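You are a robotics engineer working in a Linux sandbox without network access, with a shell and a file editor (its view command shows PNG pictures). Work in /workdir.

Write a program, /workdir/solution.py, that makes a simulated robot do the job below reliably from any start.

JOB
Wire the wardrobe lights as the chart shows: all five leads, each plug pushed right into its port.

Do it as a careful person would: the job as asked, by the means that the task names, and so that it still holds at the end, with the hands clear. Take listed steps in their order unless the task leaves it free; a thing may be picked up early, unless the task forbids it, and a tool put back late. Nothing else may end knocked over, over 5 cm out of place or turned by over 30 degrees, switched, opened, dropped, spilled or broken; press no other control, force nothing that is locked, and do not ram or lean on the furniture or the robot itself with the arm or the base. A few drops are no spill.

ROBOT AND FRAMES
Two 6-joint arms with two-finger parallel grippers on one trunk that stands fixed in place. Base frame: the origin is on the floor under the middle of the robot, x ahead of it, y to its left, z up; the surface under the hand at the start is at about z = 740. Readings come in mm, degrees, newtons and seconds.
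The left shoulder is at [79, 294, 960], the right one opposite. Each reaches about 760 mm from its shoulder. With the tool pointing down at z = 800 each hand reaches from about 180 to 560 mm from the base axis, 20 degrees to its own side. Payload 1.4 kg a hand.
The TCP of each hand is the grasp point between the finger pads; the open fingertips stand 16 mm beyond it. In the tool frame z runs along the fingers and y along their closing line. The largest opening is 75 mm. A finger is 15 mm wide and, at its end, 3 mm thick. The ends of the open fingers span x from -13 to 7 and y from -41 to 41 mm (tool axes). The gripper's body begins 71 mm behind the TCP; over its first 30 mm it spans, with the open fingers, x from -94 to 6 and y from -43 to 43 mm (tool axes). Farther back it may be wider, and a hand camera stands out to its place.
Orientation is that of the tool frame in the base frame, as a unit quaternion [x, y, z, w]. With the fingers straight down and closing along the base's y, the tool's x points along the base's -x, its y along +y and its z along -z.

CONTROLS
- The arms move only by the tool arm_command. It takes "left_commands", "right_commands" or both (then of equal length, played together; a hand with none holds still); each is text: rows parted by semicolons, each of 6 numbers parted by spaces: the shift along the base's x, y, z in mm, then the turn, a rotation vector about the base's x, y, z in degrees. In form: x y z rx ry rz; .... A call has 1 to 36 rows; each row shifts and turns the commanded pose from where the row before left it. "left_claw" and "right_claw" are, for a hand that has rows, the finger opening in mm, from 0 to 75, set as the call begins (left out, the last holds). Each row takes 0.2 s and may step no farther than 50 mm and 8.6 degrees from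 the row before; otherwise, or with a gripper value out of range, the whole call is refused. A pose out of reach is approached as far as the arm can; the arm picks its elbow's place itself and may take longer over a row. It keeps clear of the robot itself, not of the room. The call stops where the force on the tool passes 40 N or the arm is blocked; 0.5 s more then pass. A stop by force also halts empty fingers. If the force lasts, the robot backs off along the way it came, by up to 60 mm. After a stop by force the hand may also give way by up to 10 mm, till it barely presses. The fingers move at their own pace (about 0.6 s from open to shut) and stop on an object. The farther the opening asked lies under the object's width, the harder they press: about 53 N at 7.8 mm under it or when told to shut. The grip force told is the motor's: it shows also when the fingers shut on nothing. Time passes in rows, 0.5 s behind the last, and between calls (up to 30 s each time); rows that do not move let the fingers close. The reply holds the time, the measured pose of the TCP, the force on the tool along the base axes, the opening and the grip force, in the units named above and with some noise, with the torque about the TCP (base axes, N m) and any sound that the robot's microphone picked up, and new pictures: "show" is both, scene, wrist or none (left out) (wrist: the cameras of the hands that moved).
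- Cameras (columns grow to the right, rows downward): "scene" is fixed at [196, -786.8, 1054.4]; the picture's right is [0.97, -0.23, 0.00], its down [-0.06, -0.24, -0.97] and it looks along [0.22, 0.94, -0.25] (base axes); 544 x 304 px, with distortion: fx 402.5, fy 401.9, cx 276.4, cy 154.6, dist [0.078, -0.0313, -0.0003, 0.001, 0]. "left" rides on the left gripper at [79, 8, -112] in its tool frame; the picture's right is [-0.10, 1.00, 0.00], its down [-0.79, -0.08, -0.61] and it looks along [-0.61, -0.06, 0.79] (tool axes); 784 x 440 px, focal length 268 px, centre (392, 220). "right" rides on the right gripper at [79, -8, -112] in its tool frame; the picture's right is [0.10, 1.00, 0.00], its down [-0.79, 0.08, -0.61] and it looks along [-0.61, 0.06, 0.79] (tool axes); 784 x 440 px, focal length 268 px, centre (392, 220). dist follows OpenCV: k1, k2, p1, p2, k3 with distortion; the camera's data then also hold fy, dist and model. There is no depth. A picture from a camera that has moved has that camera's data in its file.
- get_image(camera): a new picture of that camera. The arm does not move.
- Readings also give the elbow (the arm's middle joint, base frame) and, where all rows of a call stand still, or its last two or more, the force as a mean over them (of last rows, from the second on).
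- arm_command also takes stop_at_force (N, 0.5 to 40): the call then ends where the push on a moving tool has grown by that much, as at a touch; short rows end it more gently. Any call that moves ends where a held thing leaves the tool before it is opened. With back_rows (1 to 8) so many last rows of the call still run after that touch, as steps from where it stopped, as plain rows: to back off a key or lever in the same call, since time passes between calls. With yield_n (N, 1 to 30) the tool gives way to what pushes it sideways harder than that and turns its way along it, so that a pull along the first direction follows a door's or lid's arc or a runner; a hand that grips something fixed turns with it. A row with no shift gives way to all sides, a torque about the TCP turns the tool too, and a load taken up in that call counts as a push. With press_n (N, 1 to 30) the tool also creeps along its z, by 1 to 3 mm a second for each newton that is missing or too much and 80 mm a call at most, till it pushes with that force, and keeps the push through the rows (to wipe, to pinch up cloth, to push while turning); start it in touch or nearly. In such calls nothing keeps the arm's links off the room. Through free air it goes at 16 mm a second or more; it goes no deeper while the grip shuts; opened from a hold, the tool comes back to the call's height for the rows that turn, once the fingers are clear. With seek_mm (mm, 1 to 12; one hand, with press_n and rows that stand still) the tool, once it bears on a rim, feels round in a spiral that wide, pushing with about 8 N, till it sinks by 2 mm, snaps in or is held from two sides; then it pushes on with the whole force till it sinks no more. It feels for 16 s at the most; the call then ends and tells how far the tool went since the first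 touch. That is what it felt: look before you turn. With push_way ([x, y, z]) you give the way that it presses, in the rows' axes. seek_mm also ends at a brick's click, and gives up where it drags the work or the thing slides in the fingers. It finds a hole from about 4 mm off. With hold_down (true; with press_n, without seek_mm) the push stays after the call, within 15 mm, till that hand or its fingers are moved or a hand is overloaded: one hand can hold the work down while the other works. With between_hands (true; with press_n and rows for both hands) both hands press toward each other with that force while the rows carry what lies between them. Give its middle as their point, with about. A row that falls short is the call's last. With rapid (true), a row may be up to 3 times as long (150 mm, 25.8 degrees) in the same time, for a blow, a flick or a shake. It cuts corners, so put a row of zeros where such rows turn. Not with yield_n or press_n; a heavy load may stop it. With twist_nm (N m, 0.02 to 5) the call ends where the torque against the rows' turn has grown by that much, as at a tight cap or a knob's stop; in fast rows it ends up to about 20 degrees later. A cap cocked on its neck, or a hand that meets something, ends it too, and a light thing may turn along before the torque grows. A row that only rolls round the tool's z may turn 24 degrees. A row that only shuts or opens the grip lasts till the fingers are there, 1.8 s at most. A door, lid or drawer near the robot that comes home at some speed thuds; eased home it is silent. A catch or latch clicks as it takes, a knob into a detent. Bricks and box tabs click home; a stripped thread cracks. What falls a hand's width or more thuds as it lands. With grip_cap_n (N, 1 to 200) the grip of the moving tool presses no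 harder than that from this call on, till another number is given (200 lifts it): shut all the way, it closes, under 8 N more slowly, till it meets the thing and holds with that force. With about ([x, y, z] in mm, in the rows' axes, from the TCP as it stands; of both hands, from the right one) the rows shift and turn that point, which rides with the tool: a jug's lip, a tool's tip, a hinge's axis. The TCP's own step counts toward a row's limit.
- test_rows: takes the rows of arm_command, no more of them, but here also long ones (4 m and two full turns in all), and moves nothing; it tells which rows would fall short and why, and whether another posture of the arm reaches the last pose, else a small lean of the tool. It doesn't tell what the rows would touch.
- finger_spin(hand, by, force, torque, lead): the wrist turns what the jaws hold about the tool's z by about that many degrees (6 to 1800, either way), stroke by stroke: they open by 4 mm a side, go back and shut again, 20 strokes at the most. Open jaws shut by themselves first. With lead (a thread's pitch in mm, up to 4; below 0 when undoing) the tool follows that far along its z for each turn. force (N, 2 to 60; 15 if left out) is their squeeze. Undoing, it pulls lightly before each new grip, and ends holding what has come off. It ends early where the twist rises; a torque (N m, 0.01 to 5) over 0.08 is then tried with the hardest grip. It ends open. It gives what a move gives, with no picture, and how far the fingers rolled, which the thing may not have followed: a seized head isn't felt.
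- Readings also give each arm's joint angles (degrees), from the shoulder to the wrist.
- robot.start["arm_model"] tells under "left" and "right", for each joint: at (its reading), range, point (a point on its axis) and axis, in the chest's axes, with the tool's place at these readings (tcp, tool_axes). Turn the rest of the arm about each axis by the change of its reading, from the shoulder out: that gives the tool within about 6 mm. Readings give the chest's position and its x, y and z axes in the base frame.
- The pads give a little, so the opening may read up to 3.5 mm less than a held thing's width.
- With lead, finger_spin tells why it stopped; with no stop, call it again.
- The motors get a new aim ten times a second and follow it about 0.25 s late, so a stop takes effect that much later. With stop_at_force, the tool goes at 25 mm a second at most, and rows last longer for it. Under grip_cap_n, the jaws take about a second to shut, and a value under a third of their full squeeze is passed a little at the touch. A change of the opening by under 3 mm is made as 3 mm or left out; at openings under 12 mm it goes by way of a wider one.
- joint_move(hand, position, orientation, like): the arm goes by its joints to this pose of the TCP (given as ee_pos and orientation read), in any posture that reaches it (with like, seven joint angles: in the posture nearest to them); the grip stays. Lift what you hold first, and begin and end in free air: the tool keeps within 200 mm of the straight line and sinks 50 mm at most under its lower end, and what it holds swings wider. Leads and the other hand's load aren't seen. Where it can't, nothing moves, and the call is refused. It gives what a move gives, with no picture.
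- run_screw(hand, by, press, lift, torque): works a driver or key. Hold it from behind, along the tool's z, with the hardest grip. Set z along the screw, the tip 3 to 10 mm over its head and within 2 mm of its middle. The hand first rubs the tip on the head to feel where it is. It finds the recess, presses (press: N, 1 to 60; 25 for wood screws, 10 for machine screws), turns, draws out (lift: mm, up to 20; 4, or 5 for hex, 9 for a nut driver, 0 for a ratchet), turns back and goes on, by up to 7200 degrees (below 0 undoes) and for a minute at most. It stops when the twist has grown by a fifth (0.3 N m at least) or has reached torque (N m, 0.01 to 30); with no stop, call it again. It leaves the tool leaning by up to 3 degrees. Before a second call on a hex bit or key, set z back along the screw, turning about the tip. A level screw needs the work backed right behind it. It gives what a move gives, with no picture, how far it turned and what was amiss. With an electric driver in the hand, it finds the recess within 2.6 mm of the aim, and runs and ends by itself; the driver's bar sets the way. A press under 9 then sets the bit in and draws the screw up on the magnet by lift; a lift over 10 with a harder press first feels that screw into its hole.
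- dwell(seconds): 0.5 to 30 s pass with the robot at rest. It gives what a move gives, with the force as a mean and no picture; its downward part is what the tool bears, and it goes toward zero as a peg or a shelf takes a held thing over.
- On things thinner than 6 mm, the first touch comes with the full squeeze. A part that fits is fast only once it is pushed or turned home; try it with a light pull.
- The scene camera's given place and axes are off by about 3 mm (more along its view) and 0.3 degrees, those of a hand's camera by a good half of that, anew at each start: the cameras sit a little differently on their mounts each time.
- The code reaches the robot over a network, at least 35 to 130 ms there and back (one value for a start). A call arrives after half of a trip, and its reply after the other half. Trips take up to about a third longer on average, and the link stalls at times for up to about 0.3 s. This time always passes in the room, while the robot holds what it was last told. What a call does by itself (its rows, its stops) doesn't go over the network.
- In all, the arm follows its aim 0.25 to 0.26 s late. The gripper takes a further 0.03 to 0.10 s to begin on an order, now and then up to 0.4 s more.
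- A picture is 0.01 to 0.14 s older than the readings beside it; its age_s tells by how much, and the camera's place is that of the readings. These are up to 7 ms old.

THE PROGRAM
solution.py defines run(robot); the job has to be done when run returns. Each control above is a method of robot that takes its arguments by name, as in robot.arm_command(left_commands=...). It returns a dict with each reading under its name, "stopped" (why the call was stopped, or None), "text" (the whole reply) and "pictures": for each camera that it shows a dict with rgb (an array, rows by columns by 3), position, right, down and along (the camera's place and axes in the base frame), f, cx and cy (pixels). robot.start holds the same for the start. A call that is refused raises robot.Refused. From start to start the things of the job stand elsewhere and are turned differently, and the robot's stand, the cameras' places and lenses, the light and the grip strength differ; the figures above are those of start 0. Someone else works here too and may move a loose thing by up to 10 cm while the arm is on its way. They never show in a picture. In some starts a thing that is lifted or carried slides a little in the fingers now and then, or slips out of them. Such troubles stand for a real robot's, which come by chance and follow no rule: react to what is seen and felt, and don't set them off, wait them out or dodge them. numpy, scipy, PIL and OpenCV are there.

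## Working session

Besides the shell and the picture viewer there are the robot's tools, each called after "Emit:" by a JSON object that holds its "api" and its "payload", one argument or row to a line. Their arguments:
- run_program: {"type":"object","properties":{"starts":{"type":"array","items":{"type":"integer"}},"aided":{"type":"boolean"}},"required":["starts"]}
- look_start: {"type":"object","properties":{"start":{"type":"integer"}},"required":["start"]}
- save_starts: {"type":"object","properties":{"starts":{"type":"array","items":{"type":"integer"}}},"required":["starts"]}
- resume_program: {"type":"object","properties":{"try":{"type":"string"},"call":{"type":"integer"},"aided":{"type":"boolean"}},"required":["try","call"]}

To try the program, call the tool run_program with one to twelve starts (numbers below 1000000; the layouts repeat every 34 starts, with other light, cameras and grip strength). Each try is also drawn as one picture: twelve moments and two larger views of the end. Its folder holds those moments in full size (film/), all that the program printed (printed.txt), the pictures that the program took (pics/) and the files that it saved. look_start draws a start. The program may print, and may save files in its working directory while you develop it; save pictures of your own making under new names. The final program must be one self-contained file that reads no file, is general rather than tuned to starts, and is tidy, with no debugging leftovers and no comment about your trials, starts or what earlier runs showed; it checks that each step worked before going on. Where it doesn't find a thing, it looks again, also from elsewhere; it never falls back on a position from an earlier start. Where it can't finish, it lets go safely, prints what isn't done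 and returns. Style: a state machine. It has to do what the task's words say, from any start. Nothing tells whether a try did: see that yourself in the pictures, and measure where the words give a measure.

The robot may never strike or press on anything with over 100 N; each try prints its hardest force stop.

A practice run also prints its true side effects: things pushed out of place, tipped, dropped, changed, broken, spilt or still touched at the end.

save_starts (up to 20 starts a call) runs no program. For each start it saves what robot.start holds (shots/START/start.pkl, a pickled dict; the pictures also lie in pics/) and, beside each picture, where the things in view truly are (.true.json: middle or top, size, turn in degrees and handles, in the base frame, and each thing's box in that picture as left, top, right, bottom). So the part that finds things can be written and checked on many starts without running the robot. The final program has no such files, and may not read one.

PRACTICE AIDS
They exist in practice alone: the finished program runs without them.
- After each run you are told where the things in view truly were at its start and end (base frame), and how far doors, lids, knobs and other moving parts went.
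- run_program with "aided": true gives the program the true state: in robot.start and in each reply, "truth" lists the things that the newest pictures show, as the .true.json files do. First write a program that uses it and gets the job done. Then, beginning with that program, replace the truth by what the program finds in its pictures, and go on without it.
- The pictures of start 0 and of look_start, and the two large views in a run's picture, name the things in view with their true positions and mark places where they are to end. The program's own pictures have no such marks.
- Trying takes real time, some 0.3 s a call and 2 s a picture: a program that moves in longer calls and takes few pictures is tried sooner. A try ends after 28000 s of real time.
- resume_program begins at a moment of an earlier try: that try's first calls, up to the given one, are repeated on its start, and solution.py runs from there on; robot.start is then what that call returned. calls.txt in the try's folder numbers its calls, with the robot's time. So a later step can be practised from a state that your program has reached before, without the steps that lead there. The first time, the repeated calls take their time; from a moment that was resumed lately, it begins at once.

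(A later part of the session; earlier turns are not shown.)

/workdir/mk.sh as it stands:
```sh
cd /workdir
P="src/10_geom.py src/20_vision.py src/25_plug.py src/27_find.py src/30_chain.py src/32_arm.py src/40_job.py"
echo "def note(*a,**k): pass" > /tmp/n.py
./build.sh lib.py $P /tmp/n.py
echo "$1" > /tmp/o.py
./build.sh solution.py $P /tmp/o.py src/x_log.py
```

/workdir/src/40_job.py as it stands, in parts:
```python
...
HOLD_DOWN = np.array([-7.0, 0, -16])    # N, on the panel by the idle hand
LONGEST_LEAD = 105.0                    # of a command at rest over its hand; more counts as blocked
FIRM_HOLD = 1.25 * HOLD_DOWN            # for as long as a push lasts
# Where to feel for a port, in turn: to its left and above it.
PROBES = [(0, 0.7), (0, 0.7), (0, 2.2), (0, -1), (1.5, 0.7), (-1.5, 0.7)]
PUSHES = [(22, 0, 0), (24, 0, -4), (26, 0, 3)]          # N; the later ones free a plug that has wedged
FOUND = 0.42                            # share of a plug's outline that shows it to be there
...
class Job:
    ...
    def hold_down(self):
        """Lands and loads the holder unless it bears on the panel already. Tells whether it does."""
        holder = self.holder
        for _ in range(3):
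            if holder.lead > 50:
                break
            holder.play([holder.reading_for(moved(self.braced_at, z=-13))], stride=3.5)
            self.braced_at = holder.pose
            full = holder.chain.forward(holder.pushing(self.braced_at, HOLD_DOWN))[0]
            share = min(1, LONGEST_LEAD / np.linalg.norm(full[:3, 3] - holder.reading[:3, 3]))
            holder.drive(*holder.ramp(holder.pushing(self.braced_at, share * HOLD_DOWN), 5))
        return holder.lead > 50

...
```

```bash
cd /workdir && cat src/10_geom.py src/20_vision.py
```

```text
import itertools

import cv2
import numpy as np
from scipy.spatial.transform import Rotation

# ----------------------------------------------------------------------------------------------
# The kit, in mm. Panel frame: x towards the port faces, y to the left, z up from the panel's top.
# ----------------------------------------------------------------------------------------------
FACE_X, PORT_Z, PORT_RADIUS = 90.0, 17.0, 2.8
PORT_Y = {"DRIVER OUT": 320.5, "SWITCH IN": 220.3, "SWITCH OUT": 180.2, "SPLITTER IN": 80.0,
          "SPLITTER 1": 40.0, "SPLITTER 2": 0.0, "SPLITTER 3": -40.0,
          "LIGHT 1": -140.0, "LIGHT 2": -235.0, "LIGHT 3": -330.0}
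LIGHT_Y = [y for name, y in PORT_Y.items() if name.startswith("LIGHT")]
LENS_X, LENS_Z, LENS_RADIUS = 127.0, 22.5, 25.0
DARK, BLUE, BRIGHT, RED = range(4)      # how a thing stands out from what is around it
HOUSINGS = [((FACE_X, 290.5, 0), (149.7, 380.4, 30.5), DARK),
            ((FACE_X, 157.7, 0), (129.6, 242.7, 30.7), BLUE),
            ((FACE_X, -62.3, 0), (134.7, 102.5, 30.7), BLUE)]
HOUSINGS += [((FACE_X, y - 12, 0), (108.0, y + 12, 29.3), DARK) for y in LIGHT_Y]
BEVEL = 1.5
PANEL_HALF = np.array([160.0, 400.0])
PANEL_TOP, PANEL_THICKNESS = 755.0, 15.0  # the top is in the base frame


def frame(rotation=np.eye(3), origin=(0, 0, 0)):
    result = np.eye(4)
    result[:3, :3], result[:3, 3] = rotation, origin
    return result


def turn(axis, degrees):
    return Rotation.from_euler(axis, degrees, degrees=True).as_matrix()


def nudge(step):
    """The frame for a shift (mm) and a rotation vector (rad)."""
    return frame(Rotation.from_rotvec(step[3:]).as_matrix(), step[:3])


def inverse(pose):
    return frame(pose[:3, :3].T, -pose[:3, :3].T @ pose[:3, 3])


def apply(pose, points):
    return np.asarray(points, float) @ pose[:3, :3].T + pose[:3, 3]


def unit(vectors):
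    return vectors / (np.linalg.norm(vectors, axis=-1, keepdims=True) + 1e-12)


def difference(goal, pose):
    """Shift (mm) and rotation vector (degrees) that take pose to goal, in their common axes."""
    spin = Rotation.from_matrix(goal[:3, :3] @ pose[:3, :3].T).as_rotvec(degrees=True)
    return np.r_[goal[:3, 3] - pose[:3, 3], spin]


def shifted(pose, step):
    """The pose after a step as difference() gives it."""
    spin = Rotation.from_rotvec(step[3:], degrees=True).as_matrix()
    return frame(spin @ pose[:3, :3], pose[:3, 3] + step[:3])
# ----------------------------------------------------------------------------------------------
# Pictures, and fitting outlines to them
# ----------------------------------------------------------------------------------------------
# Convex parts of one finger in the tool frame, y counted outward from its pad.
FINGER_PARTS = [[(7, 0, 15), (6, 3, 15), (-9, 0, 16), (-9, 3, 16), (4, 0, -25), (2, 15, -20),
                 (-18, 0, -25), (-18, 15, -20)],
                [(4, 0, -25), (2, 15, -20), (-18, 0, -25), (-18, 15, -20), (-2, 0, -62),
                 (-2, 29, -60), (-32, 0, -62), (-32, 29, -60)]]
PALM = [(x, y, z) for x in (-94, 0) for y in (-43, 43) for z in (-66, -100)]


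class View:
    """A hand camera's picture. pose is the camera's frame in the panel frame."""

    def __init__(self, picture, tool, opening):
        self.rgb = np.ascontiguousarray(picture["rgb"]).astype(np.float32)
        self.focal = picture["f"]
        self.centre = np.array([picture["cx"], picture["cy"]]) - 0.5
        self.size = np.array(self.rgb.shape[1::-1])
        axes = np.stack([picture["right"], picture["down"], picture["along"]], 1)
        self.read = frame(Rotation.from_matrix(axes).as_matrix(), picture["position"])
        self.mount = inverse(tool) @ self.read
        self.pose = None
        red, green, blue = cv2.split(cv2.GaussianBlur(self.rgb, (0, 0), 0.6))
        grey = (red + green + blue) / 3
        self.grey = grey
        # Each of these rises on the way out of a thing of its kind.
        self.channels = cv2.merge([np.maximum(red, blue), 1.5 * (red - blue), -grey, green - 0.8 * red])
        self.gripper = self.gripper_mask(opening)

    def pixels(self, local):
        return local[..., :2] / np.maximum(local[..., 2:], 1.0) * self.focal + self.centre

    def project(self, points, pose=None):
        return self.pixels(apply(inverse(self.pose if pose is None else pose), points))

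    def gripper_mask(self, opening):
        mask = np.zeros(self.grey.shape, np.uint8)
        parts = [np.array(PALM, float)]
        parts += [(np.array(part) + (0, opening / 2, 0)) * (1, side, 1)
                  for part in FINGER_PARTS for side in (1, -1)]
        for part in parts:
            hull = cv2.convexHull(self.project(part, self.mount).round().astype(np.int32))
            cv2.fillConvexPoly(mask, hull, 1)
        return cv2.dilate(mask, np.ones((9, 9), np.uint8))

    def sees(self, pixels, margin=3):
        inside = np.all((pixels > margin) & (pixels < self.size - 1 - margin), -1)
        return inside & (sample(self.gripper, pixels, cv2.INTER_NEAREST) == 0)


def sample(image, pixels, how=cv2.INTER_LINEAR):
    where = np.ascontiguousarray(pixels, np.float32)
    flat = where.reshape(-1, where.shape[-2], 2) if where.ndim > 2 else where[None]
    values = cv2.remap(image, flat, None, how, borderMode=cv2.BORDER_REPLICATE)
    return values.reshape(where.shape[:-1] + image.shape[2:])


def picture_normals(view, data, camera):
    """The way out of an outline at each of its points, as the camera sees it."""
    pixels = view.project(data[:, :3], camera)
    along = unit(view.project(data[:, :3] + 0.2 * data[:, 3:6], camera) - pixels)
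    outward = view.project(data[:, :3] + 0.2 * data[:, 6:9], camera) - pixels
    normals = along[:, ::-1] * (1, -1)
    return normals * np.sign(np.sum(normals * outward, 1, keepdims=True))


class Outline:
    """Points on a model's outline, with the way along it, the way out of it, and its kind."""

    def __init__(self):
        self.parts = []

    def add(self, points, along, outward, kind):
        count = len(points)
        self.parts.append(np.c_[points, np.broadcast_to(along, (count, 3)),
                                np.broadcast_to(outward, (count, 3)), np.full(count, kind)])

    def line(self, start, end, outward, kind, spacing=1.0):
        start, end = np.asarray(start, float), np.asarray(end, float)
        count = max(2, int(np.linalg.norm(end - start) / spacing))
        share = (np.arange(count)[:, None] + 0.5) / count
        self.add(start + share * (end - start), unit(end - start), outward, kind)

    def circle(self, centre, first, second, radius, kind, count):
        angle = np.arange(count)[:, None] * 2 * np.pi / count
        outward = np.cos(angle) * first + np.sin(angle) * second
        self.add(centre + radius * outward, np.cos(angle) * second - np.sin(angle) * first,
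                 outward, kind)

    def seen(self, view, camera, gap, hidden=None):
        """Points, picture normals and kinds of the visible part, thinned to one per gap pixels."""
        data = np.concatenate(self.parts)
        points, kinds = data[:, :3], data[:, 9].astype(int)
        pixels = view.project(points, camera)
        normals = picture_normals(view, data, camera)
        travelled = np.cumsum(np.r_[gap, np.linalg.norm(np.diff(pixels, axis=0), axis=1)]) // gap
        keep = (np.diff(travelled, prepend=0) > 0) & view.sees(pixels)
        if hidden is not None:
            keep[keep] = ~hidden(points[keep], camera[:3, 3])
        return points[keep], normals[keep], kinds[keep]


def behind_housings(points, eye, margin=-0.8):
    boxes = [(low, high) for low, high, _ in HOUSINGS]
    boxes += [((LENS_X - 27, y - 29, 0), (LENS_X + 27, y + 29, LENS_Z - 1)) for y in LIGHT_Y]
    low, high = np.array(boxes, float).transpose(1, 0, 2)[:, :, None]
    rays = eye - points + 1e-9
    first, second = (low - margin - points) / rays, (high + margin - points) / rays
    enter, leave = np.minimum(first, second).max(2), np.maximum(first, second).min(2)
    return np.any(leave > np.maximum(enter, 0), 0)


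def panel_outline(eye):
    outline = Outline()
    x, y, z = np.eye(3)
    for low, high, kind in HOUSINGS:
        corners = np.array([low, high], float)
        for axis, i, j in itertools.product(range(3), (0, 1), (0, 1)):
            a, b = [k for k in range(3) if k != axis]
            start = corners[0].copy()
            start[a], start[b] = corners[i, a], corners[j, b]
            first, second = (2 * i - 1) * np.eye(3)[a], (2 * j - 1) * np.eye(3)[b]
            if (first @ (eye - start) > 0) == (second @ (eye - start) > 0):
                continue
            along = np.eye(3)[axis]
            outward = unit(np.cross(along, eye - start))
            outward *= np.sign(outward @ (first + second))
            if second[2] >= 0:
                start += BEVEL * (outward - first - second)
            length = corners[1, axis] - corners[0, axis]
            outline.line(start + 2 * along, start + (length - 2) * along, outward, kind)
    for side in LIGHT_Y:
        outline.circle(np.array([LENS_X, side, LENS_Z]), x, y, LENS_RADIUS, BRIGHT, 120)
    for side in PORT_Y.values():
        outline.circle(np.array([FACE_X, side, PORT_Z]), y, z, PORT_RADIUS, DARK, 24)
    back, left = PANEL_HALF
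    outline.line((back, -left, 0), (back, left, 0), x, DARK, 6)
    for side in (1, -1):
        outline.line((0, side * left, 0), (back, side * left, 0), side * y, DARK, 6)
    return outline


def find_edges(view, pixels, normals, kinds, reach):
    """For each point the offset (px) along its normal to the likeliest edge, and its weight."""
    steps = np.arange(-2 * reach - 1, 2 * reach + 1.1, 0.5)
    line = pixels[:, None] + steps[:, None] * normals[:, None]
    along = (normals[:, ::-1] * (1, -1))[:, None]
    index = np.arange(len(pixels))
    profile = sum(sample(view.channels, line + k * along) for k in (-1, 0, 1))[index, :, kinds] / 3
    slope, steps = profile[:, 2:] - profile[:, :-2], steps[1:-1]
    before, middle, after = slope[:, :-2], slope[:, 1:-1], slope[:, 2:]
    peak = (middle >= before) & (middle > after) & (middle > 1.5)
    merit = peak * middle / (np.abs(middle) + 12) * np.exp(-0.5 * (steps[1:-1] / reach) ** 2)
    best = merit.argmax(1)
    before, middle, after = before[index, best], middle[index, best], after[index, best]
    offset = steps[1:-1][best] + 0.25 * (before - after) / np.minimum(before - 2 * middle + after, -1e-6)
    found = merit[index, best] > 0
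    return np.where(found, offset, 0), np.where(found, middle / (np.abs(middle) + 4), 0)


def fit_outline(view, seen, start, freedom, reaches):
    """Moves a model so that its outline lies on the picture's edges.

    start is the model's frame in the camera's, freedom a 6 x n matrix whose columns are the likely
    nudges to it, and seen(camera) its visible outline. Returns the new frame and the share of
    the outline that lies on an edge.
    """
    amounts = np.zeros(freedom.shape[1])
    share = 0.0
    for reach in reaches:
        placed = start @ nudge(freedom @ amounts)
        points, normals, kinds = seen(inverse(placed))
        if len(points) < 8:
            return start, 0.0
        pixels = view.pixels(apply(placed, points))
        offset, weight = find_edges(view, pixels, normals, kinds, reach)

        def across(trial):
            moved = view.pixels(apply(start @ nudge(freedom @ trial), points))
            return np.sum((moved - pixels) * normals, 1)

        slopes = np.stack([across(amounts + step) for step in 0.01 * np.eye(len(amounts))], 1) / 0.01
        change = np.zeros_like(amounts)
        for tolerance in (reach, reach / 2, reach / 3, reach / 3):
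            trust = weight / (1 + ((offset - slopes @ change) / tolerance) ** 2) ** 2 / reach
            normal = slopes.T @ (trust[:, None] * slopes) + np.eye(len(amounts))
            change = np.linalg.solve(normal, slopes.T @ (trust * offset) - amounts)
        amounts += change
        share = np.mean(weight * (np.abs(offset - slopes @ change) < 0.9))
    return start @ nudge(freedom @ amounts), share


def best_of(fits):
    return max(fits, key=lambda fit: fit[1])


def edge_slopes(view, blur):
    """The channels' slopes to the right and downward; none on the gripper or at the rim."""
    smooth = cv2.GaussianBlur(view.channels, (0, 0), blur)
    usable = np.pad(view.gripper[1:-1, 1:-1] == 0, 1)[..., None]
    return [cv2.Sobel(smooth, cv2.CV_32F, *order) * (blur / 8) * usable for order in ((1, 0), (0, 1))]


def edge_support(view, slopes, pixels, normals, kinds):
    """How well each of many placements (first axis of pixels) of an outline meets edges."""
    column, row = np.moveaxis(np.clip(pixels + 0.5, 0, view.size - 1).astype(int), -1, 0)
    right, down = (slope[row, column, kinds] for slope in slopes)
    outward = right * normals[:, 0] + down * normals[:, 1]
    outward -= 0.5 * np.abs(right * normals[:, 1] - down * normals[:, 0])
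    return np.mean(np.maximum(outward, 0) / (np.abs(outward) + 4), -1)


WRIST = np.array([0, 0, -190.0])        # in the tool frame; the hand's play turns it about here
GOOD_FIT, SURE_FIT = 0.36, 0.5          # shares of the panel's outline that lie on edges


def locate_camera(view, guess, doubt):
    """Fits the panel to the picture, from a camera pose that is off by up to doubt degrees.

    Returns the camera's pose and the share of the panel's outline that was found.
    """
    def seen(camera):
        return panel_outline(camera[:3, 3]).seen(view, camera, 3.0, behind_housings)

    points, normals, kinds = seen(guess)
    if len(points) < 60:
        return guess, 0.0
    pivot = frame(view.mount[:3, :3].T, apply(inverse(view.mount), WRIST))
    grid = np.arange(-int(doubt / 0.6), int(doubt / 0.6) + 1) * 0.6
    spins = np.array(list(itertools.product(grid, grid, grid[len(grid) // 2 % 2::2])))
    turned = np.tile(np.eye(4), (len(spins), 1, 1))
    turned[:, :3, :3] = Rotation.from_rotvec(spins, degrees=True).as_matrix()
    cameras = guess @ pivot @ turned @ inverse(pivot)
    few = slice(None, None, max(1, len(points) // 200))
    local = (points[few] - cameras[:, None, :3, 3]) @ cameras[:, :3, :3]
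    support = edge_support(view, edge_slopes(view, 2.5), view.pixels(local), normals[few], kinds[few])
    results = []
    for _ in range(3):
        best = support.argmax()
        support[np.linalg.norm(spins - spins[best], axis=1) < 1.7] = -1
        about_eye = np.diag([8.0, 8, 8, 0.04, 0.04, 0.04])
        about_eye[:3, 3:] = 0.04 * np.cross(cameras[best, :3, 3], np.eye(3)).T
        placed, share = fit_outline(view, seen, inverse(cameras[best]), about_eye, (7, 5, 4, 3, 2, 1.5))
        results.append((inverse(placed), share))
        if share > SURE_FIT:
            break
    return best_of(results)


def search_panel(view):
    """Looks for the panel all over the bench. Returns what locate_camera does."""
    grid = np.array(list(itertools.product(np.arange(220, 600, 9.0), np.arange(-320, 240, 9.0))))
    data = np.concatenate(panel_outline(np.array([-100, 0, 300])).parts)
    data = data[np.r_[:len(data) - 190:8, len(data) - 190:len(data):4]]
    edges = edge_slopes(view, 4.0)
    cameras, supports = [], []
    for yaw in np.arange(-18, 19, 3.0):
        panels = np.tile(frame(turn("z", yaw), (0, 0, PANEL_TOP)), (len(grid), 1, 1))
        panels[:, :2, 3] = grid
        placed = np.linalg.inv(panels) @ view.read
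        normals = picture_normals(view, data, placed[len(grid) // 2])
        local = (data[:, :3] - placed[:, None, :3, 3]) @ placed[:, :3, :3]
        supports.append(edge_support(view, edges, view.pixels(local), normals, data[:, 9].astype(int)))
        cameras.append(placed)
    cameras, supports = np.concatenate(cameras), np.concatenate(supports)
    results = []
    for _ in range(6):
        best = cameras[supports.argmax()]
        supports[np.linalg.norm(cameras[:, :3, 3] - best[:3, 3], axis=1) < 35] = -1
        results.append(locate_camera(view, locate_camera(view, best, 3.0)[0], 1.2))
        if results[-1][1] > SURE_FIT:
            break
    return best_of(results)


def locate_widely(view, guess):
    """As locate_camera, from a pose that may be some centimetres off; else it searches the bench."""
    def polished(fits):
        for pose, _ in sorted(fits, key=lambda fit: -fit[1])[:2]:
            fits.append(locate_camera(view, locate_camera(view, pose, 1.2)[0], 0.6))
        return best_of(fits)

    best = guess, 0.0
    for reach, count, height in (0, 1, 0), (18, 6, 0), (36, 12, 0), (15, 4, 16), (15, 4, -16):
        ways = np.arange(count) * 2 * np.pi / count
        shifts = np.c_[reach * np.cos(ways), reach * np.sin(ways), np.full(count, height)]
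        fits = [locate_camera(view, frame(origin=shift) @ guess, 6.0) for shift in shifts]
        pose, share = polished(fits)
        if share > best[1] + 0.03:
            best = pose, share
        if reach and best[1] > SURE_FIT:
            return best
    return best_of([best, search_panel(view)])
```

```bash
cd /workdir && cat src/25_plug.py src/27_find.py src/30_chain.py src/32_arm.py
```

```text
# Plug frame: x along the plug to its tip, origin in the middle of its eight-sided body.
PLUG_RADIUS, PLUG_HALF, BARREL = 5.5, 12.5, 10.0
TIP = np.array([PLUG_HALF + BARREL, 0, 0])
TAIL = -TIP
KIND = {"white": BRIGHT, "black": DARK, "red": RED}
# How far a plug is likely to be from where it is expected: shifts in mm, turns in rad.
FREEDOM = {"on panel": (3.0, 3.0, 0.1, 0, 0.003, 0.1), "just taken": (2.0, 2.0, 0.1, 0, 0.003, 0.015),
           "in fingers": (3.0, 0.3, 3.0, 0, 0.1, 0.015), "in port": (3.0, 0.5, 0.3, 0, 0.02, 0.03)}


def ring(x, radius, corners):
    angle = np.arange(corners) * 2 * np.pi / corners
    return np.c_[np.full(corners, x), radius * np.cos(angle), radius * np.sin(angle)]


PLUG_PARTS = [np.r_[ring(-PLUG_HALF, PLUG_RADIUS, 8), ring(PLUG_HALF, PLUG_RADIUS, 8)],
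              np.r_[ring(-PLUG_HALF, 4.2, 12), ring(TAIL[0], 2.7, 12)],
              np.r_[ring(TAIL[0], 2.4, 12), ring(TAIL[0] - 6, 2.6, 12)]]


def plug_outline(view, camera, kind, where):
    """The outline of a plug's body and tail, as far as it stands out where the plug is."""
    hulls, corners = [], []
    for part in PLUG_PARTS:
        pixels = view.project(part, camera).astype(np.float32)
        order = cv2.convexHull(pixels, returnPoints=False)[:, 0]
        hulls.append(pixels[order])
        corners.append(part[order])
    points, normals = [], []
    for index in (0, 1):
        hull, solid = hulls[index], corners[index]
        sides = np.roll(hull, -1, 0) - hull
        lengths = np.linalg.norm(sides, axis=1)
        places = np.arange(0, lengths.sum() - 0.01, 0.7)
        side = np.searchsorted(np.cumsum(lengths), places, "right")
        share = ((np.cumsum(lengths)[side] - places) / lengths[side])[:, None]
        found = share * solid[side] + (1 - share) * np.roll(solid, -1, 0)[side]
        pixels = view.project(found, camera)
        if where in ("just taken", "in fingers"):
            keep = (np.abs(found[:, 1]) < 3.6) | (found[:, 0] < 1 - PLUG_HALF)
        else:
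            keep = view.sees(pixels)
        if where == "in port" and kind == DARK:
            keep &= found[:, 0] < 3 - PLUG_HALF
        for other in hulls[:index] + hulls[index + 1:]:
            outward = unit(np.roll(other, -1, 0) - other)[:, ::-1] * (1, -1)
            keep &= np.max(np.sum((pixels[:, None] - other) * outward, 2), 1) > 0.5
        points.append(found[keep])
        normals.append((unit(sides[side])[:, ::-1] * (1, -1))[keep])
    points = np.concatenate(points)
    return points, np.concatenate(normals), np.full(len(points), kind)


def fit_plug(view, colour, guesses, where):
    """Fits a plug to the picture, from each of some frames near its own.

    Returns the best frame and the share of its outline that was found.
    """
    def seen(camera):
        return plug_outline(view, camera, KIND[colour], where)

    freedom = np.diag(FREEDOM[where])
    fits = [fit_outline(view, seen, inverse(view.pose) @ guess, freedom, (4, 3, 2, 1.5)) for guess in guesses]
    fitted, share = best_of(fits)
    return view.pose @ fitted, share


def lying(x, y, heading):
    return frame(turn("z", heading), (x, y, PLUG_RADIUS))
# ----------------------------------------------------------------------------------------------
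# Finding plugs and following cords
# ----------------------------------------------------------------------------------------------
def disc(diameter):
    return cv2.getStructuringElement(cv2.MORPH_ELLIPSE, (diameter, diameter))


class Plan:
    """A picture laid flat on the panel, one pixel to the millimetre."""
    HEIGHT = 4.0
    CORNER, SIZE = np.array([-250.0, -520.0]), (470, 1040)

    def __init__(self, view):
        self.view = view
        ground = np.stack(np.meshgrid(*map(np.arange, self.SIZE)), -1) + self.CORNER
        pixels = view.project(np.dstack([ground, np.full(ground.shape[:2], self.HEIGHT)]))
        self.visible = view.sees(pixels)
        red, green, blue = cv2.split(np.log(sample(view.rgb, pixels) + 10))
        tints = {"white": (green + blue) / 2, "black": -np.maximum(red, blue), "red": red - green}
        self.narrow = {}
        for colour, tint in tints.items():
            tint = cv2.GaussianBlur(tint, (0, 0), 0.8)
            self.narrow[colour] = cv2.morphologyEx(tint, cv2.MORPH_TOPHAT, disc(25)) * self.visible

    def at(self, image, points):
        return sample(image, points - self.CORNER)

    def under(self, points):
        """Where points off the panel's top appear in the plan."""
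        eye = self.view.pose[:3, 3]
        return (eye + (points - eye) * (self.HEIGHT - eye[2]) / (points[..., 2:] - eye[2]))[..., :2]


def grid(*ranges):
    return np.array(list(itertools.product(*ranges)), float)


# Places on a plug's body, on its tail, and around it.
PLUG_PROBES = [grid(range(-10, 11, 4), (-3, 0, 3)), grid((-15, -19, -23, -27), (0,)),
               grid(range(-12, 13, 4), (9.5,)), grid(range(-12, 13, 4), (-9.5,)),
               np.r_[grid((17, 21), (-5.5, 5.5)), grid((27, 31), (0,)), grid((-19, -23), (-6.5, 6.5))]]


def find_plugs(plan, colour):
    """Loose plugs of a colour as (merit, frame), the best first."""
    narrow, view = plan.narrow[colour], plan.view
    eye = view.pose[:3, 3]
    thick = cv2.GaussianBlur(cv2.morphologyEx(narrow, cv2.MORPH_OPEN, disc(7)), (0, 0), 4)
    rows, columns = np.nonzero((thick == cv2.dilate(thick, disc(13))) & (thick > 0.05))
    blobs = (plan.CORNER + np.c_[columns, rows])[np.argsort(-thick[rows, columns])]
    blobs = blobs[~behind_housings(np.c_[blobs, np.full(len(blobs), plan.HEIGHT)], eye, 5.0)]
    headings = np.arange(-180, 180, 7.5)
    turns = np.array([turn("z", heading)[:2, :2].T for heading in headings])
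    shifts = grid(*[np.arange(-7.5, 8, 1.5)] * 2)
    found = []
    for blob in blobs[:40]:
        body, tail, *around = [plan.at(narrow, (blob + shifts)[:, None, None] + probes @ turns)
                               for probes in PLUG_PROBES]
        likeness = body.mean(2) - 0.5 * body.std(2) + 0.5 * np.minimum(tail.mean(2), body.mean(2))
        likeness -= 0.6 * sum(part.mean(2) for part in around)
        if likeness.max() < 0.15:
            continue
        place, heading = np.unravel_index(likeness.argmax(), likeness.shape)
        on_panel = np.all(np.abs(blob) < PANEL_HALF)
        ray = np.r_[blob + shifts[place], plan.HEIGHT] - eye
        height = PLUG_RADIUS - (0 if on_panel else PANEL_THICKNESS)
        guess = frame(turn("z", headings[heading]), eye + ray * (height - eye[2]) / ray[2])
        plug, share = fit_plug(view, colour, [guess], "on panel")
        merit = share * min(likeness.max() / 0.55, 1) * (1 if on_panel else 0.7)
        found.append((merit, plug))
    return sorted((entry for entry in found if entry[0] > 0.3), key=lambda entry: -entry[0])


WHITE_CORD = 365.0      # from tail to tail
LOST = 12.0             # the cost of a pair of plugs between which no cord is seen


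def follow_cord(plan, plugs, first):
    """The cost of the smoothest way along white cord from one plug's tail to each of the others."""
    stride, bends = 5.0, np.radians(np.arange(-30, 31, 5.0))
    cord = cv2.GaussianBlur(np.minimum(plan.narrow["white"] / 0.3, 1), (0, 0), 1.0)
    cord = np.where(plan.visible, cord, 0.6).astype(np.float32)
    tails, tips = (plan.under(np.array([apply(plug, end) for plug in plugs])) for end in (TAIL, TIP))
    inward = np.arctan2(*(tips - tails).T[::-1])
    place, way = tails[first][None], np.array([inward[first] + np.pi])
    bend, cost = np.zeros(1), np.zeros(1)
    best = np.full(len(plugs), LOST)
    for length in np.arange(stride, WHITE_CORD + 70, stride):
        way = way[:, None] + bends
        place = place[:, None] + stride * np.stack([np.cos(way), np.sin(way)], -1)
        cost = (cost[:, None] + np.maximum(0.9 - plan.at(cord, place), 0)
                + 2.0 * bends ** 2 + 4.0 * (bends - bend[:, None]) ** 2)
        order = np.argsort(cost, axis=None)
        place, way, cost = place.reshape(-1, 2)[order], way.ravel()[order], cost.ravel()[order]
        cells = np.round(np.c_[place / 1.5, way / 0.12]) @ (1, 1e4, 1e8)
        keep = np.sort(np.unique(cells, return_index=True)[1])[:500]
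        place, way, cost, bend = place[keep], way[keep], cost[keep], bends[order[keep] % len(bends)]
        miss = np.sum((place[:, None] - tails) ** 2, 2) / 16 + 8 * (1 - np.cos(way[:, None] - inward))
        best = np.minimum(best, (cost[:, None] + miss).min(0) + ((length - WHITE_CORD) / 25) ** 2)
    return best

# ----------------------------------------------------------------------------------------------
# The arms
# ----------------------------------------------------------------------------------------------
def tool_reading(reply, hand):
    return frame(Rotation.from_quat(reply[hand + "_orientation"]).as_matrix(), reply[hand + "_ee_pos"])


class Chain:
    """Kinematics of one arm in the base frame; angles in degrees."""

    def __init__(self, start, hand):
        model = start["arm_model"][hand]
        self.moving = [i for i, (low, high) in enumerate(model["range"]) if high > low]
        self.home = np.array(model["at"])[self.moving]
        self.limits = np.array(model["range"])[self.moving]
        chest = frame(np.array(start["chest axes"]).T, start["chest position"])
        self.points = apply(chest, model["point"])[self.moving]
        self.axes = unit(np.array(model["axis"])[self.moving] @ chest[:3, :3].T)
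        axes = Rotation.from_matrix(np.array(model["tool_axes"]).T).as_matrix()
        self.tool = chest @ frame(axes, model["tcp"])
        self.middle = np.array([0.0, 35, 100, 30, 90, 0])

    def forward(self, angles):
        """The tool's pose, and how it shifts (mm) and turns (degrees) per degree of each joint."""
        carried, points, axes = np.eye(4), [], []
        for point, axis, change in zip(self.points, self.axes, angles - self.home):
            points.append(apply(carried, point))
            axes.append(carried[:3, :3] @ axis)
            spin = Rotation.from_rotvec(axis * change, degrees=True).as_matrix()
            carried = carried @ frame(spin, point - spin @ point)
        pose = carried @ self.tool
        return pose, np.r_[np.radians(np.cross(axes, pose[:3, 3] - points)).T, np.array(axes).T]

    def solve(self, goal, angles, nearest=False):
        """Joint angles near the given ones that reach goal; else the nearest to it, or None."""
        scale = np.array([1, 1, 1, 4, 4, 4])
        for _ in range(25):
            pose, jacobian = self.forward(angles)
            error, jacobian = scale * difference(goal, pose), scale[:, None] * jacobian
            if np.linalg.norm(error) < 0.02:
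                return angles
            step = np.linalg.solve(jacobian.T @ jacobian + 0.02 * np.eye(6), jacobian.T @ error)
            angles = np.clip(angles + step * min(1, 15 / (np.abs(step).max() + 1e-9)), *self.limits.T)
        return angles if nearest else None
STIFFNESS = np.array([1.35, 1.4, 1.35, 0.22, 0.22, 0.22])   # of the joints, N m per degree
STICKING = np.array([0.35, 0.9, 0.6, 0.5, 0.55, 0.42])      # degrees that friction holds them back
# A dying shake of all joints, which leaves them where they are told to be.
SHAKE = np.outer(1.8 * 0.933 ** np.arange(20) * np.cos(np.arange(20) * np.pi / 2), STICKING)
REST = np.zeros(6)                      # a row that stands still
GRIP = np.array([2.0, 0, 11.0])         # where the fingers take a plug, in the tool frame
CAMERA = np.array([79.0, 0, -112.0])
# Balls around the hand and wrist in the tool frame: x, y, z, radius.
HAND_BALLS = np.array([(0, 0, -5, 22), (-12, 0, -45, 38), (-45, 0, -90, 68), (25, 0, -115, 35),
                       (79, 0, -115, 38), (-44, 0, -150, 50), (-65, 0, -185, 50), (-44, 0, -240, 50)])


def hand_at(point, tilt=0.0, heading=0.0):
    """The tool with its grip at point and its fingers down, but tilted forward along heading."""
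    axes = turn("z", heading) @ turn("y", 180 - tilt)
    return frame(axes, np.asarray(point, float) - axes @ GRIP)


def moved(pose, x=0.0, y=0.0, z=0.0):
    return frame(origin=(x, y, z)) @ pose


def heading_of(pose):
    return np.degrees(np.arctan2(pose[1, 0], pose[0, 0]))


def gap_between(first, second):
    """The room between two hands at these tool poses."""
    one, other = (apply(pose, HAND_BALLS[:, :3]) for pose in (first, second))
    distances = np.linalg.norm(one[:, None] - other, axis=2)
    return np.min(distances - HAND_BALLS[:, 3, None] - HAND_BALLS[:, 3])


def clear_of_trunk(reading):
    x, _, z = apply(reading, CAMERA)
    return (x > 198 or z > 885) and reading[0, 3] > 205


class Arm:
    """One arm. Its poses are those of the tool in the panel frame, unless they are readings."""

    def __init__(self, rig, hand):
        self.rig, self.hand = rig, hand
        self.side = 1 if hand == "left" else -1
        self.chain = Chain(rig.reply, hand)
        self.aim = self.reading         # where the commands so far would bring it without friction
        self.error = np.zeros(6)        # from the reading to the true pose, as last seen
        self.seen_at = None             # the reading's place at that time
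        self.share = 0.0                # how well the panel fitted its last picture
        self.grips = []                 # where the grip was on the plugs that it was clearly seen to take
        self.keep_picture()

    @property
    def reading(self):
        return tool_reading(self.rig.reply, self.hand)

    @property
    def angles(self):
        return np.array(self.rig.reply[self.hand + "_joint angles"])[self.chain.moving]

    @property
    def aimed_angles(self):
        return self.chain.solve(self.aim, self.angles, nearest=True)

    @property
    def usual_grip(self):
        """Where, in a plug's frame, this hand's camera shows the grip after taking it off the panel."""
        return np.median(self.grips, 0) if self.grips else np.array([-5.0, 0, 0.7])

    @property
    def opening(self):
        return self.rig.reply[self.hand + "_grip_width"]

    @property
    def lead(self):
        """How far the command is ahead of the hand: the farther, the harder it presses."""
        return np.linalg.norm(self.aim[:3, 3] - self.reading[:3, 3])

    @property
    def pose(self):
        return inverse(self.rig.panel) @ shifted(self.reading, self.error)

    def reading_for(self, pose):
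        return shifted(self.rig.panel @ pose, -self.error)

    def angles_for(self, pose):
        return self.chain.solve(self.reading_for(pose), self.angles, nearest=True)

    def reaches(self, pose):
        """Whether the arm takes a pose with some room to spare."""
        reading = self.reading_for(pose)
        angles = self.chain.solve(reading, self.chain.middle) if clear_of_trunk(reading) else None
        if angles is None or not 30 < angles[2] < 155:
            return False
        return np.abs(angles[:, None] - self.chain.limits).min() > 8

    def pushing(self, pose, force):
        """The joints' command with which the grip, at pose, pushes with force (panel axes)."""
        angles = self.angles_for(pose)
        reading, jacobian = self.chain.forward(angles)
        force = self.rig.panel[:3, :3] @ force
        moment = np.cross(reading[:3, :3] @ GRIP, force)
        return angles + (np.degrees(jacobian[:3].T @ force) + jacobian[3:].T @ moment) / 1000 / STIFFNESS

    def rows_through(self, readings, stride=45.0):
        """The rows that lead the command through these readings."""
        rows = []
        for reading in readings:
            step = difference(reading, self.aim)
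            count = int(max(np.linalg.norm(step[:3]) / stride, np.linalg.norm(step[3:]) / 8)) + 1
            rows += [step / count] * count
            self.aim = reading
        return rows

    def play(self, readings, stride=45.0, claw=None, look=False):
        """Moves through these readings and rests. Tells whether nothing cut the move short."""
        rows = self.rows_through(readings, stride) + [REST] * (2 if readings else 4)
        done = all(self.rig.command({self: rows[i:i + 36]}, claw, look and i + 36 >= len(rows))
                   for i in range(0, len(rows), 36))
        if not done:
            self.aim = self.reading
            self.rig.command({self: [REST] * 2}, claw, look)
        if look:
            self.keep_picture()
        return done

    def move(self, *poses, **options):
        """Moves through poses, the last of them in free air."""
        done = self.play([self.reading_for(pose) for pose in poses], **options)
        if np.linalg.norm(difference(self.aim, self.reading) * (1, 1, 1, 3, 3, 3)) > 15:
            self.aim = self.reading
        return done

    def drive(self, *postures, **options):
        return self.play([self.chain.forward(angles)[0] for angles in postures], **options)

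    def ramp(self, angles, rows):
        """Postures that lead from the present command to these angles."""
        return np.linspace(self.aimed_angles, angles, rows + 1)[1:]

    def settle(self, pose, **options):
        """Moves a short way to a pose in free air, shakes the friction off and learns the sag."""
        angles = self.angles_for(pose)
        way = np.linalg.norm(self.reading_for(pose)[:3, 3] - self.aim[:3, 3])
        done = self.drive(*self.ramp(angles, 1 + int(way / 8)), *(angles + SHAKE), **options)
        lag = difference(self.reading, self.aim)
        self.aim = shifted(self.aim, lag * (1 - 4 / (4 + lag[:3] @ lag[:3])))
        return done and np.linalg.norm(lag[:3]) < 3

    def land(self, pose):
        """As settle, but gently, for a pose in which the fingers may touch the panel."""
        angles = self.angles_for(pose)
        self.drive(*self.ramp(angles + SHAKE[4], 8), *(angles + SHAKE[5:]))

    def keep_picture(self):
        self.view = View(self.rig.reply["pictures"][self.hand], self.reading, self.opening)

    def locate(self):
        """Finds the hand's true pose from its last picture. Tells whether the panel was found."""
        view = self.view
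        guess = self.pose @ view.mount
        if self.seen_at is None:
            view.pose, share = search_panel(view)
        else:
            near = np.linalg.norm(self.reading[:3, 3] - self.seen_at) < 70
            view.pose, share = locate_camera(view, guess, 3.0) if near else (guess, 0.0)
            if share < max(GOOD_FIT, 0.8 * self.share):
                view.pose, share = best_of([(view.pose, share), locate_widely(view, guess)])
        self.share = share
        note("share", share=share)
        if share < GOOD_FIT:
            view.pose = guess
            return False
        self.trust_view()
        return True

    def trust_view(self):
        reading = self.view.read @ inverse(self.view.mount)
        self.error = difference(self.rig.panel @ self.view.pose @ inverse(self.view.mount), reading)
        self.seen_at = reading[:3, 3]


class Rig:
    """The robot, its last reply, and the panel's frame in the base frame."""

    def __init__(self, robot):
        self.robot, self.reply = robot, robot.start
        self.panel = frame(origin=(400, 0, PANEL_TOP))
        self.sounds = ""
        self.left, self.right = self.arms = Arm(self, "left"), Arm(self, "right")

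    def command(self, rows, claw=None, look=False):
        """One call of arm_command, with the rows for each arm. Tells whether all of them ran."""
        options = {"show": "wrist" if look else "none"}
        for arm, own in rows.items():
            options[arm.hand + "_commands"] = ";".join(" ".join(f"{v:.3f}" for v in row) for row in own)
            if claw is not None:
                options[arm.hand + "_claw"] = claw
        try:
            self.reply = self.robot.arm_command(**options)
        except self.robot.Refused as refusal:
            self.reply = self.reply | {"stopped": str(refusal) or "refused", "heard": ""}
        self.sounds += str(self.reply.get("heard", ""))
        if self.reply["stopped"]:
            for arm in self.arms:
                arm.aim = arm.reading
        return not self.reply["stopped"] and "out of reach" not in self.reply["text"]

    def drive_both(self, postures):
        """Drives both arms through their postures at once."""
        rows = {arm: arm.rows_through([arm.chain.forward(angles)[0] for angles in own])
                for arm, own in postures.items()}
        count = max(map(len, rows.values()))
        self.command({arm: own + [REST] * (count - len(own)) for arm, own in rows.items()})

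    def other(self, arm):
        return self.right if arm is self.left else self.left

    def place_panel(self, arms):
        """Lays the panel where the located pictures of these arms show it."""
        marks = WRIST + 60 * np.r_[np.eye(3)[:2], -np.eye(3)[:2]]
        pairs = [[apply(camera @ inverse(arm.view.mount), marks)[:, :2] @ (1, 1j)
                  for camera in (arm.view.pose, arm.view.read)] for arm in arms]
        on_panel, in_base = np.concatenate(pairs, 1)
        yaw = np.angle(np.vdot(on_panel - on_panel.mean(), in_base - in_base.mean()))
        origin = in_base.mean() - np.exp(1j * yaw) * on_panel.mean()
        self.panel = frame(turn("z", np.degrees(yaw)), (origin.real, origin.imag, PANEL_TOP))
        for arm in arms:
            arm.trust_view()
```

```bash
cd /workdir && cat src/x_log.py odd.py t31.py; ls; ls runs 2>/dev/null | tail -20
```

```text
import pickle,time,traceback
LOG=[];CALLS=[0];JOB=[None]
def note(kind,**kw):
    LOG.append((kind,CALLS[0],kw))
class Logged:
    def __init__(s,robot): s.robot=robot;s.start=robot.start;s.Refused=robot.Refused;note('call',name='start',args={},reply=strip(robot.start))
    def __getattr__(s,name):
        f=getattr(s.robot,name)
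        def call(**kw):
            r=f(**kw);CALLS[0]+=1
            note('call',name=name,args=kw,reply=strip(r),real=time.time());return r
        return call
def strip(r):
    r=dict(r);r['pictures']={k:{a:b for a,b in p.items() if a!='rgb'} for k,p in r.get('pictures',{}).items()};return r
_locate=Arm.locate
def locate(s):
    before=s.pose;t=time.process_time();ok=_locate(s)
    note('locate',hand=s.hand,ok=ok,share=LOG[-1][2]['share'],before=before,pose=s.pose,camera=s.view.pose,panel=s.rig.panel,cpu=time.process_time()-t);return ok
Arm.locate=locate
_play=Arm.play
def play(s,*a,**k):
    ok=_play(s,*a,**k);note('play',hand=s.hand,ok=ok,aim=s.aim,reading=s.reading,pose=s.pose);return ok
Arm.play=play
_watch=Job.watch_plug
def watch(s):
    ok=_watch(s)
    if ok and s.held is not None:
        before=s.arm.pose@s.held;plug,share=fit_plug(s.arm.view,COLOUR[s.port],[before],"in fingers")
        note('watch',held=s.held,fitted=inverse(s.arm.pose)@plug,share=share,tip=s.tip(),tip2=apply(plug,TIP)-(0,PORT_Y[s.port],PORT_Z),plug=before)
    return ok
Job.watch_plug=watch
_carry=Job.carry;RNG=[None];DROPS=[0]
def carry(s):
    # a test of the recovery: lets the plug fall on the way
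    arm=s.arm
    if RNG[0] is None: RNG[0]=np.random.default_rng(int(abs(arm.pose[0,3])*1e6))
    if RNG[0].random()<globals().get('DROP',0) and s.attempts[s.port]<3:
        lifted=moved(arm.pose,z=32);end=s.placing(at_port(s.port,70,up=12));u=RNG[0].random()
        arm.move(lifted,shifted(lifted,u*difference(end,lifted)),stride=20);arm.play([],claw=16);note('dropped',u=u)
        arm.move(end,claw=0,stride=20,look=True)
        return s.brace if s.watch_plug() else s.set_down
    return _carry(s)
Job.carry=carry
class Enough(Exception): pass
LIMIT=globals().get('LIMIT',99)
_choose=Job.choose
def choose(s):
    if len(s.seated)>=LIMIT or CALLS[0]>globals().get('MAXCALLS',600): raise Enough
    return _choose(s)
Job.choose=choose
def run(robot):
    try: Job(Logged(robot)).run()
    except Enough: pass
    except Exception: print(traceback.format_exc()[-700:])
    finally: pickle.dump(LOG,open('log.pkl','wb'))
# odd.py RUN... : only the attempts that were not plain
import sys,subprocess,re
for l in subprocess.run(['python3','sm.py']+sys.argv[1:],capture_output=True,text=True).stdout.split('\n'):
    if l.startswith(('#','real')): print(l,end=' ' if l[0]=='#' else '\n');continue
    if len(l)<6: continue
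    plain=l.count(' p(')==1 and "'snap'" in l and not re.search('<|STOP|NOLOC|REACH|FOLLOW|MOVED|SLIP|spot|SPARE|sh[xz]',l) and len(re.findall(r' e\((8[7-9]|9)',l))==1 and l.count('|S')<=1
    pan=re.findall(r'PANEL\((-?\d+)',l)
    if not plain or any(abs(int(p))>3 for p in pan): print('\n '+l[:420],end='')
# true depth of the plugs at the end, from a line through all ten
import lg,glob,numpy as np,sys
from lib import *
np.set_printoptions(suppress=True,precision=1,linewidth=200)
A=[]
for d in sorted(sum([glob.glob(f'runs/{a}_*') for a in sys.argv[1:]],[])):
    L,calls=lg.load(d[5:]);R={};P={};port=None;snap=False
    for kind,n,k in L:
        if kind=='state': port=k['port']
        if kind=='watch': last=k['tip'][0]
        if kind=='released': R[port]=k['tip'][0];P[port]=last
    T=[k['reply']['truth'] for kind,n,k in L if kind=='call' and sum('plug' in t['name'] for t in k['reply'].get('truth',[]))==10][-1]
    p=np.array(sorted([t['centre'] for t in T if 'plug' in t['name']],key=lambda c:-c[1]))
    if p[:,2].min()<770: continue
    c=np.polyfit(p[:,1],p[:,0],1);e=p[:,0]-np.polyval(c,p[:,1]);e-=np.median(e)
    for q,x in zip(PORT_Y,e): A.append((x,R[q],P[q],d[5:],q))
for a in sorted(A)[:10]: print(np.array(a[:3]),a[3:])
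print(np.std([a[0] for a in A]))
V.pkl
V1.pkl
ba0.py
ba1.py
ba2.py
build.sh
chart.py
dev.py
err.pkl
inst.pkl
lg.py
lib.py
m1.pkl
mk.sh
mont.py
odd.py
ov.py
pics
plot.py
pv.py
rep.py
runs
shots
show.py
sm.py
solution.py
src
src_013
src_014
src_015
start0
startposes.pkl
summ.py
t1.py
t10.py
t11.py
t12.py
t13.py
t14.py
t15.py
t16.py
t17.py
t18.py
t19.py
t2.py
t20.py
t21.py
t22.py
t23.py
t24.py
t25.py
t26.py
t27.py
t28.py
t29.py
t3.py
t30.py
t31.py
t32.py
t33.py
t4.py
t5.py
t6.py
t7.py
t8.py
t9.py
tr.py
util.py
v
zoom.py
014_start15
014_start19
014_start23
014_start29
014_start4
015_start1
015_start12
015_start13
015_start16
015_start17
017_start17
017_start29
018_start1038
018_start2060
018_start3081
018_start4102
018_start5124
018_start6145
018_start7166
018_start8187
```

```bash
cd /workdir && cp -r src src_018 && python3 - <<'P'
p='src/40_job.py'
s=open(p).read()
s=s.replace("holder.lead > 50","holder.lead > LEAST_LEAD")
s=s.replace("""LONGEST_LEAD = 105.0                    # of a command at rest over its hand; more counts as blocked
FIRM_HOLD = 1.25 * HOLD_DOWN            # for as long as a push lasts
""","""FIRM_HOLD = 1.25 * HOLD_DOWN            # for as long as a push lasts
LEAST_LEAD = 30.0                       # of the command over a hand that bears on the panel
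LONGEST_LEAD = 105.0                    # with more of it at rest, the arm counts as blocked
""")
open(p,'w').write(s)
P
sh mk.sh "LIMIT=11;MAXCALLS=500" && python3 -c "import solution" && ls runs; df -h . | tail -1
```

```text
002_start1
004_start0
005_start0
005_start1
005_start14
006_start0
007_start0
007_start11
008_start0
009_start0
010_start0
011_start0
012_start0
012_start1
012_start14
013_start10
013_start11
013_start14
013_start2
013_start3
013_start32
013_start4
013_start5
013_start6
013_start7
013_start8
013_start9
014_start10
014_start11
014_start14
014_start15
014_start19
014_start23
014_start29
014_start4
015_start1
015_start12
015_start13
015_start16
015_start17
017_start17
017_start29
018_start1038
018_start2060
018_start3081
018_start4102
018_start5124
018_start6145
018_start7166
018_start8187
/dev/vda        252G  5.5G   76G   7% /
```

Emit:
{"api": "run_program", "payload": {
  "starts": [7166,9208],
  "aided": true
}}

```text
start 7166: the program ran to its end; ended at 757 s after 219 calls; force stops 0; side effects: none; picture: runs/019_start7166/film.png
truly, at the start (base frame, mm): red light lead middle [305.0, 352.0, 758.0]; red barrel plug middle [383.0, 391.0, 760.0], turned -91.0 degrees; red barrel plug middle [382.0, 311.0, 760.0], turned -91.0 degrees; black light lead middle [303.0, 232.0, 758.0]; black barrel plug middle [381.0, 271.0, 760.0], turned -91.0 degrees; black barrel plug middle [380.0, 191.0, 760.0], turned -91.0 degrees; white light lead middle [272.0, 88.0, 757.0]; white barrel plug middle [379.0, 148.0, 760.0], turned -91.0 degrees; white barrel plug middle [376.0, 24.0, 760.0], turned -91.0 degrees; white light lead middle [269.0, -82.0, 757.0]; white barrel plug middle [375.0, -22.0, 760.0], turned -91.0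 degrees; white barrel plug middle [373.0, -146.0, 760.0], turned -91.0 degrees; white light lead middle [266.0, -252.0, 757.0]; white barrel plug middle [372.0, -192.0, 760.0], turned -91.0 degrees; white barrel plug middle [370.0, -316.0, 760.0], turned -91.0 degrees; wardrobe light panel middle [346.0, 26.0, 763.0], turned -91.0 degrees
truly, at the end (base frame, mm): red light lead middle [351.0, 296.0, 764.0]; red barrel plug middle [428.0, 345.0, 773.0], turned -91.0 degrees; red barrel plug middle [426.0, 245.0, 773.0], turned -92.0 degrees; black light lead middle [348.0, 156.0, 765.0]; black barrel plug middle [425.0, 205.0, 773.0], turned -91.0 degrees; black barrel plug middle [423.0, 105.0, 773.0], turned -92.0 degrees; white light lead middle [320.0, -24.0, 763.0]; white barrel plug middle [422.0, 65.0, 773.0], turned -91.0 degrees; white barrel plug middle [419.0, -115.0, 773.0], turned -91.0 degrees; white light lead middle [327.0, -88.0, 763.0]; white barrel plug middle [421.0, 25.0, 773.0], turned -91.0 degrees; white barrel plug middle [417.0, -210.0, 773.0], turned -91.0 degrees; white light lead middle [341.0, -159.0, 767.0]; white barrel plug middle [421.0, -15.0, 773.0], turned -91.0 degrees; white barrel plug middle [415.0, -305.0, 773.0], turned -92.0 degrees; wardrobe light panel middle [346.0, 26.0, 763.0], turned -91.0 degrees
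All five leads are plugged in.

start 9208: the program ran to its end; ended at 825 s after 244 calls; force stops 0; side effects: none; picture: runs/019_start9208/film.png
truly, at the start (base frame, mm): red light lead middle [404.0, 276.0, 758.0]; red barrel plug middle [482.0, 314.0, 760.0], turned -91.0 degrees; red barrel plug middle [480.0, 234.0, 760.0], turned -91.0 degrees; black light lead middle [401.0, 156.0, 758.0]; black barrel plug middle [480.0, 194.0, 760.0], turned -91.0 degrees; black barrel plug middle [478.0, 114.0, 760.0], turned -91.0 degrees; white light lead middle [370.0, 11.0, 757.0]; white barrel plug middle [477.0, 71.0, 760.0], turned -91.0 degrees; white barrel plug middle [475.0, -53.0, 760.0], turned -91.0 degrees; white light lead middle [367.0, -159.0, 757.0]; white barrel plug middle [474.0, -99.0, 760.0], turned -91.0 degrees; white barrel plug middle [471.0, -223.0, 760.0], turned -91.0 degrees; white light lead middle [364.0, -329.0, 757.0]; white barrel plug middle [470.0, -269.0, 760.0], turned -91.0 degrees; white barrel plug middle [468.0, -393.0, 760.0], turned -91.0 degrees; wardrobe light panel middle [445.0, -50.0, 763.0], turned -91.0 degrees
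truly, at the end (base frame, mm): red light lead middle [449.0, 220.0, 765.0]; red barrel plug middle [526.0, 268.0, 773.0], turned -91.0 degrees; red barrel plug middle [524.0, 169.0, 773.0], turned -91.0 degrees; black light lead middle [446.0, 80.0, 764.0]; black barrel plug middle [523.0, 128.0, 773.0], turned -91.0 degrees; black barrel plug middle [521.0, 29.0, 773.0], turned -92.0 degrees; white light lead middle [418.0, -101.0, 763.0]; white barrel plug middle [521.0, -12.0, 773.0], turned -91.0 degrees; white barrel plug middle [517.0, -191.0, 773.0], turned -91.0 degrees; white light lead middle [425.0, -165.0, 763.0]; white barrel plug middle [520.0, -52.0, 773.0], turned -90.0 degrees; white barrel plug middle [515.0, -286.0, 773.0], turned -91.0 degrees; white light lead middle [438.0, -233.0, 767.0]; white barrel plug middle [519.0, -92.0, 773.0], turned -90.0 degrees; white barrel plug middle [513.0, -380.0, 773.0], turned -94.0 degrees; wardrobe light panel middle [445.0, -50.0, 763.0], turned -91.0 degrees
All five leads are plugged in.
```

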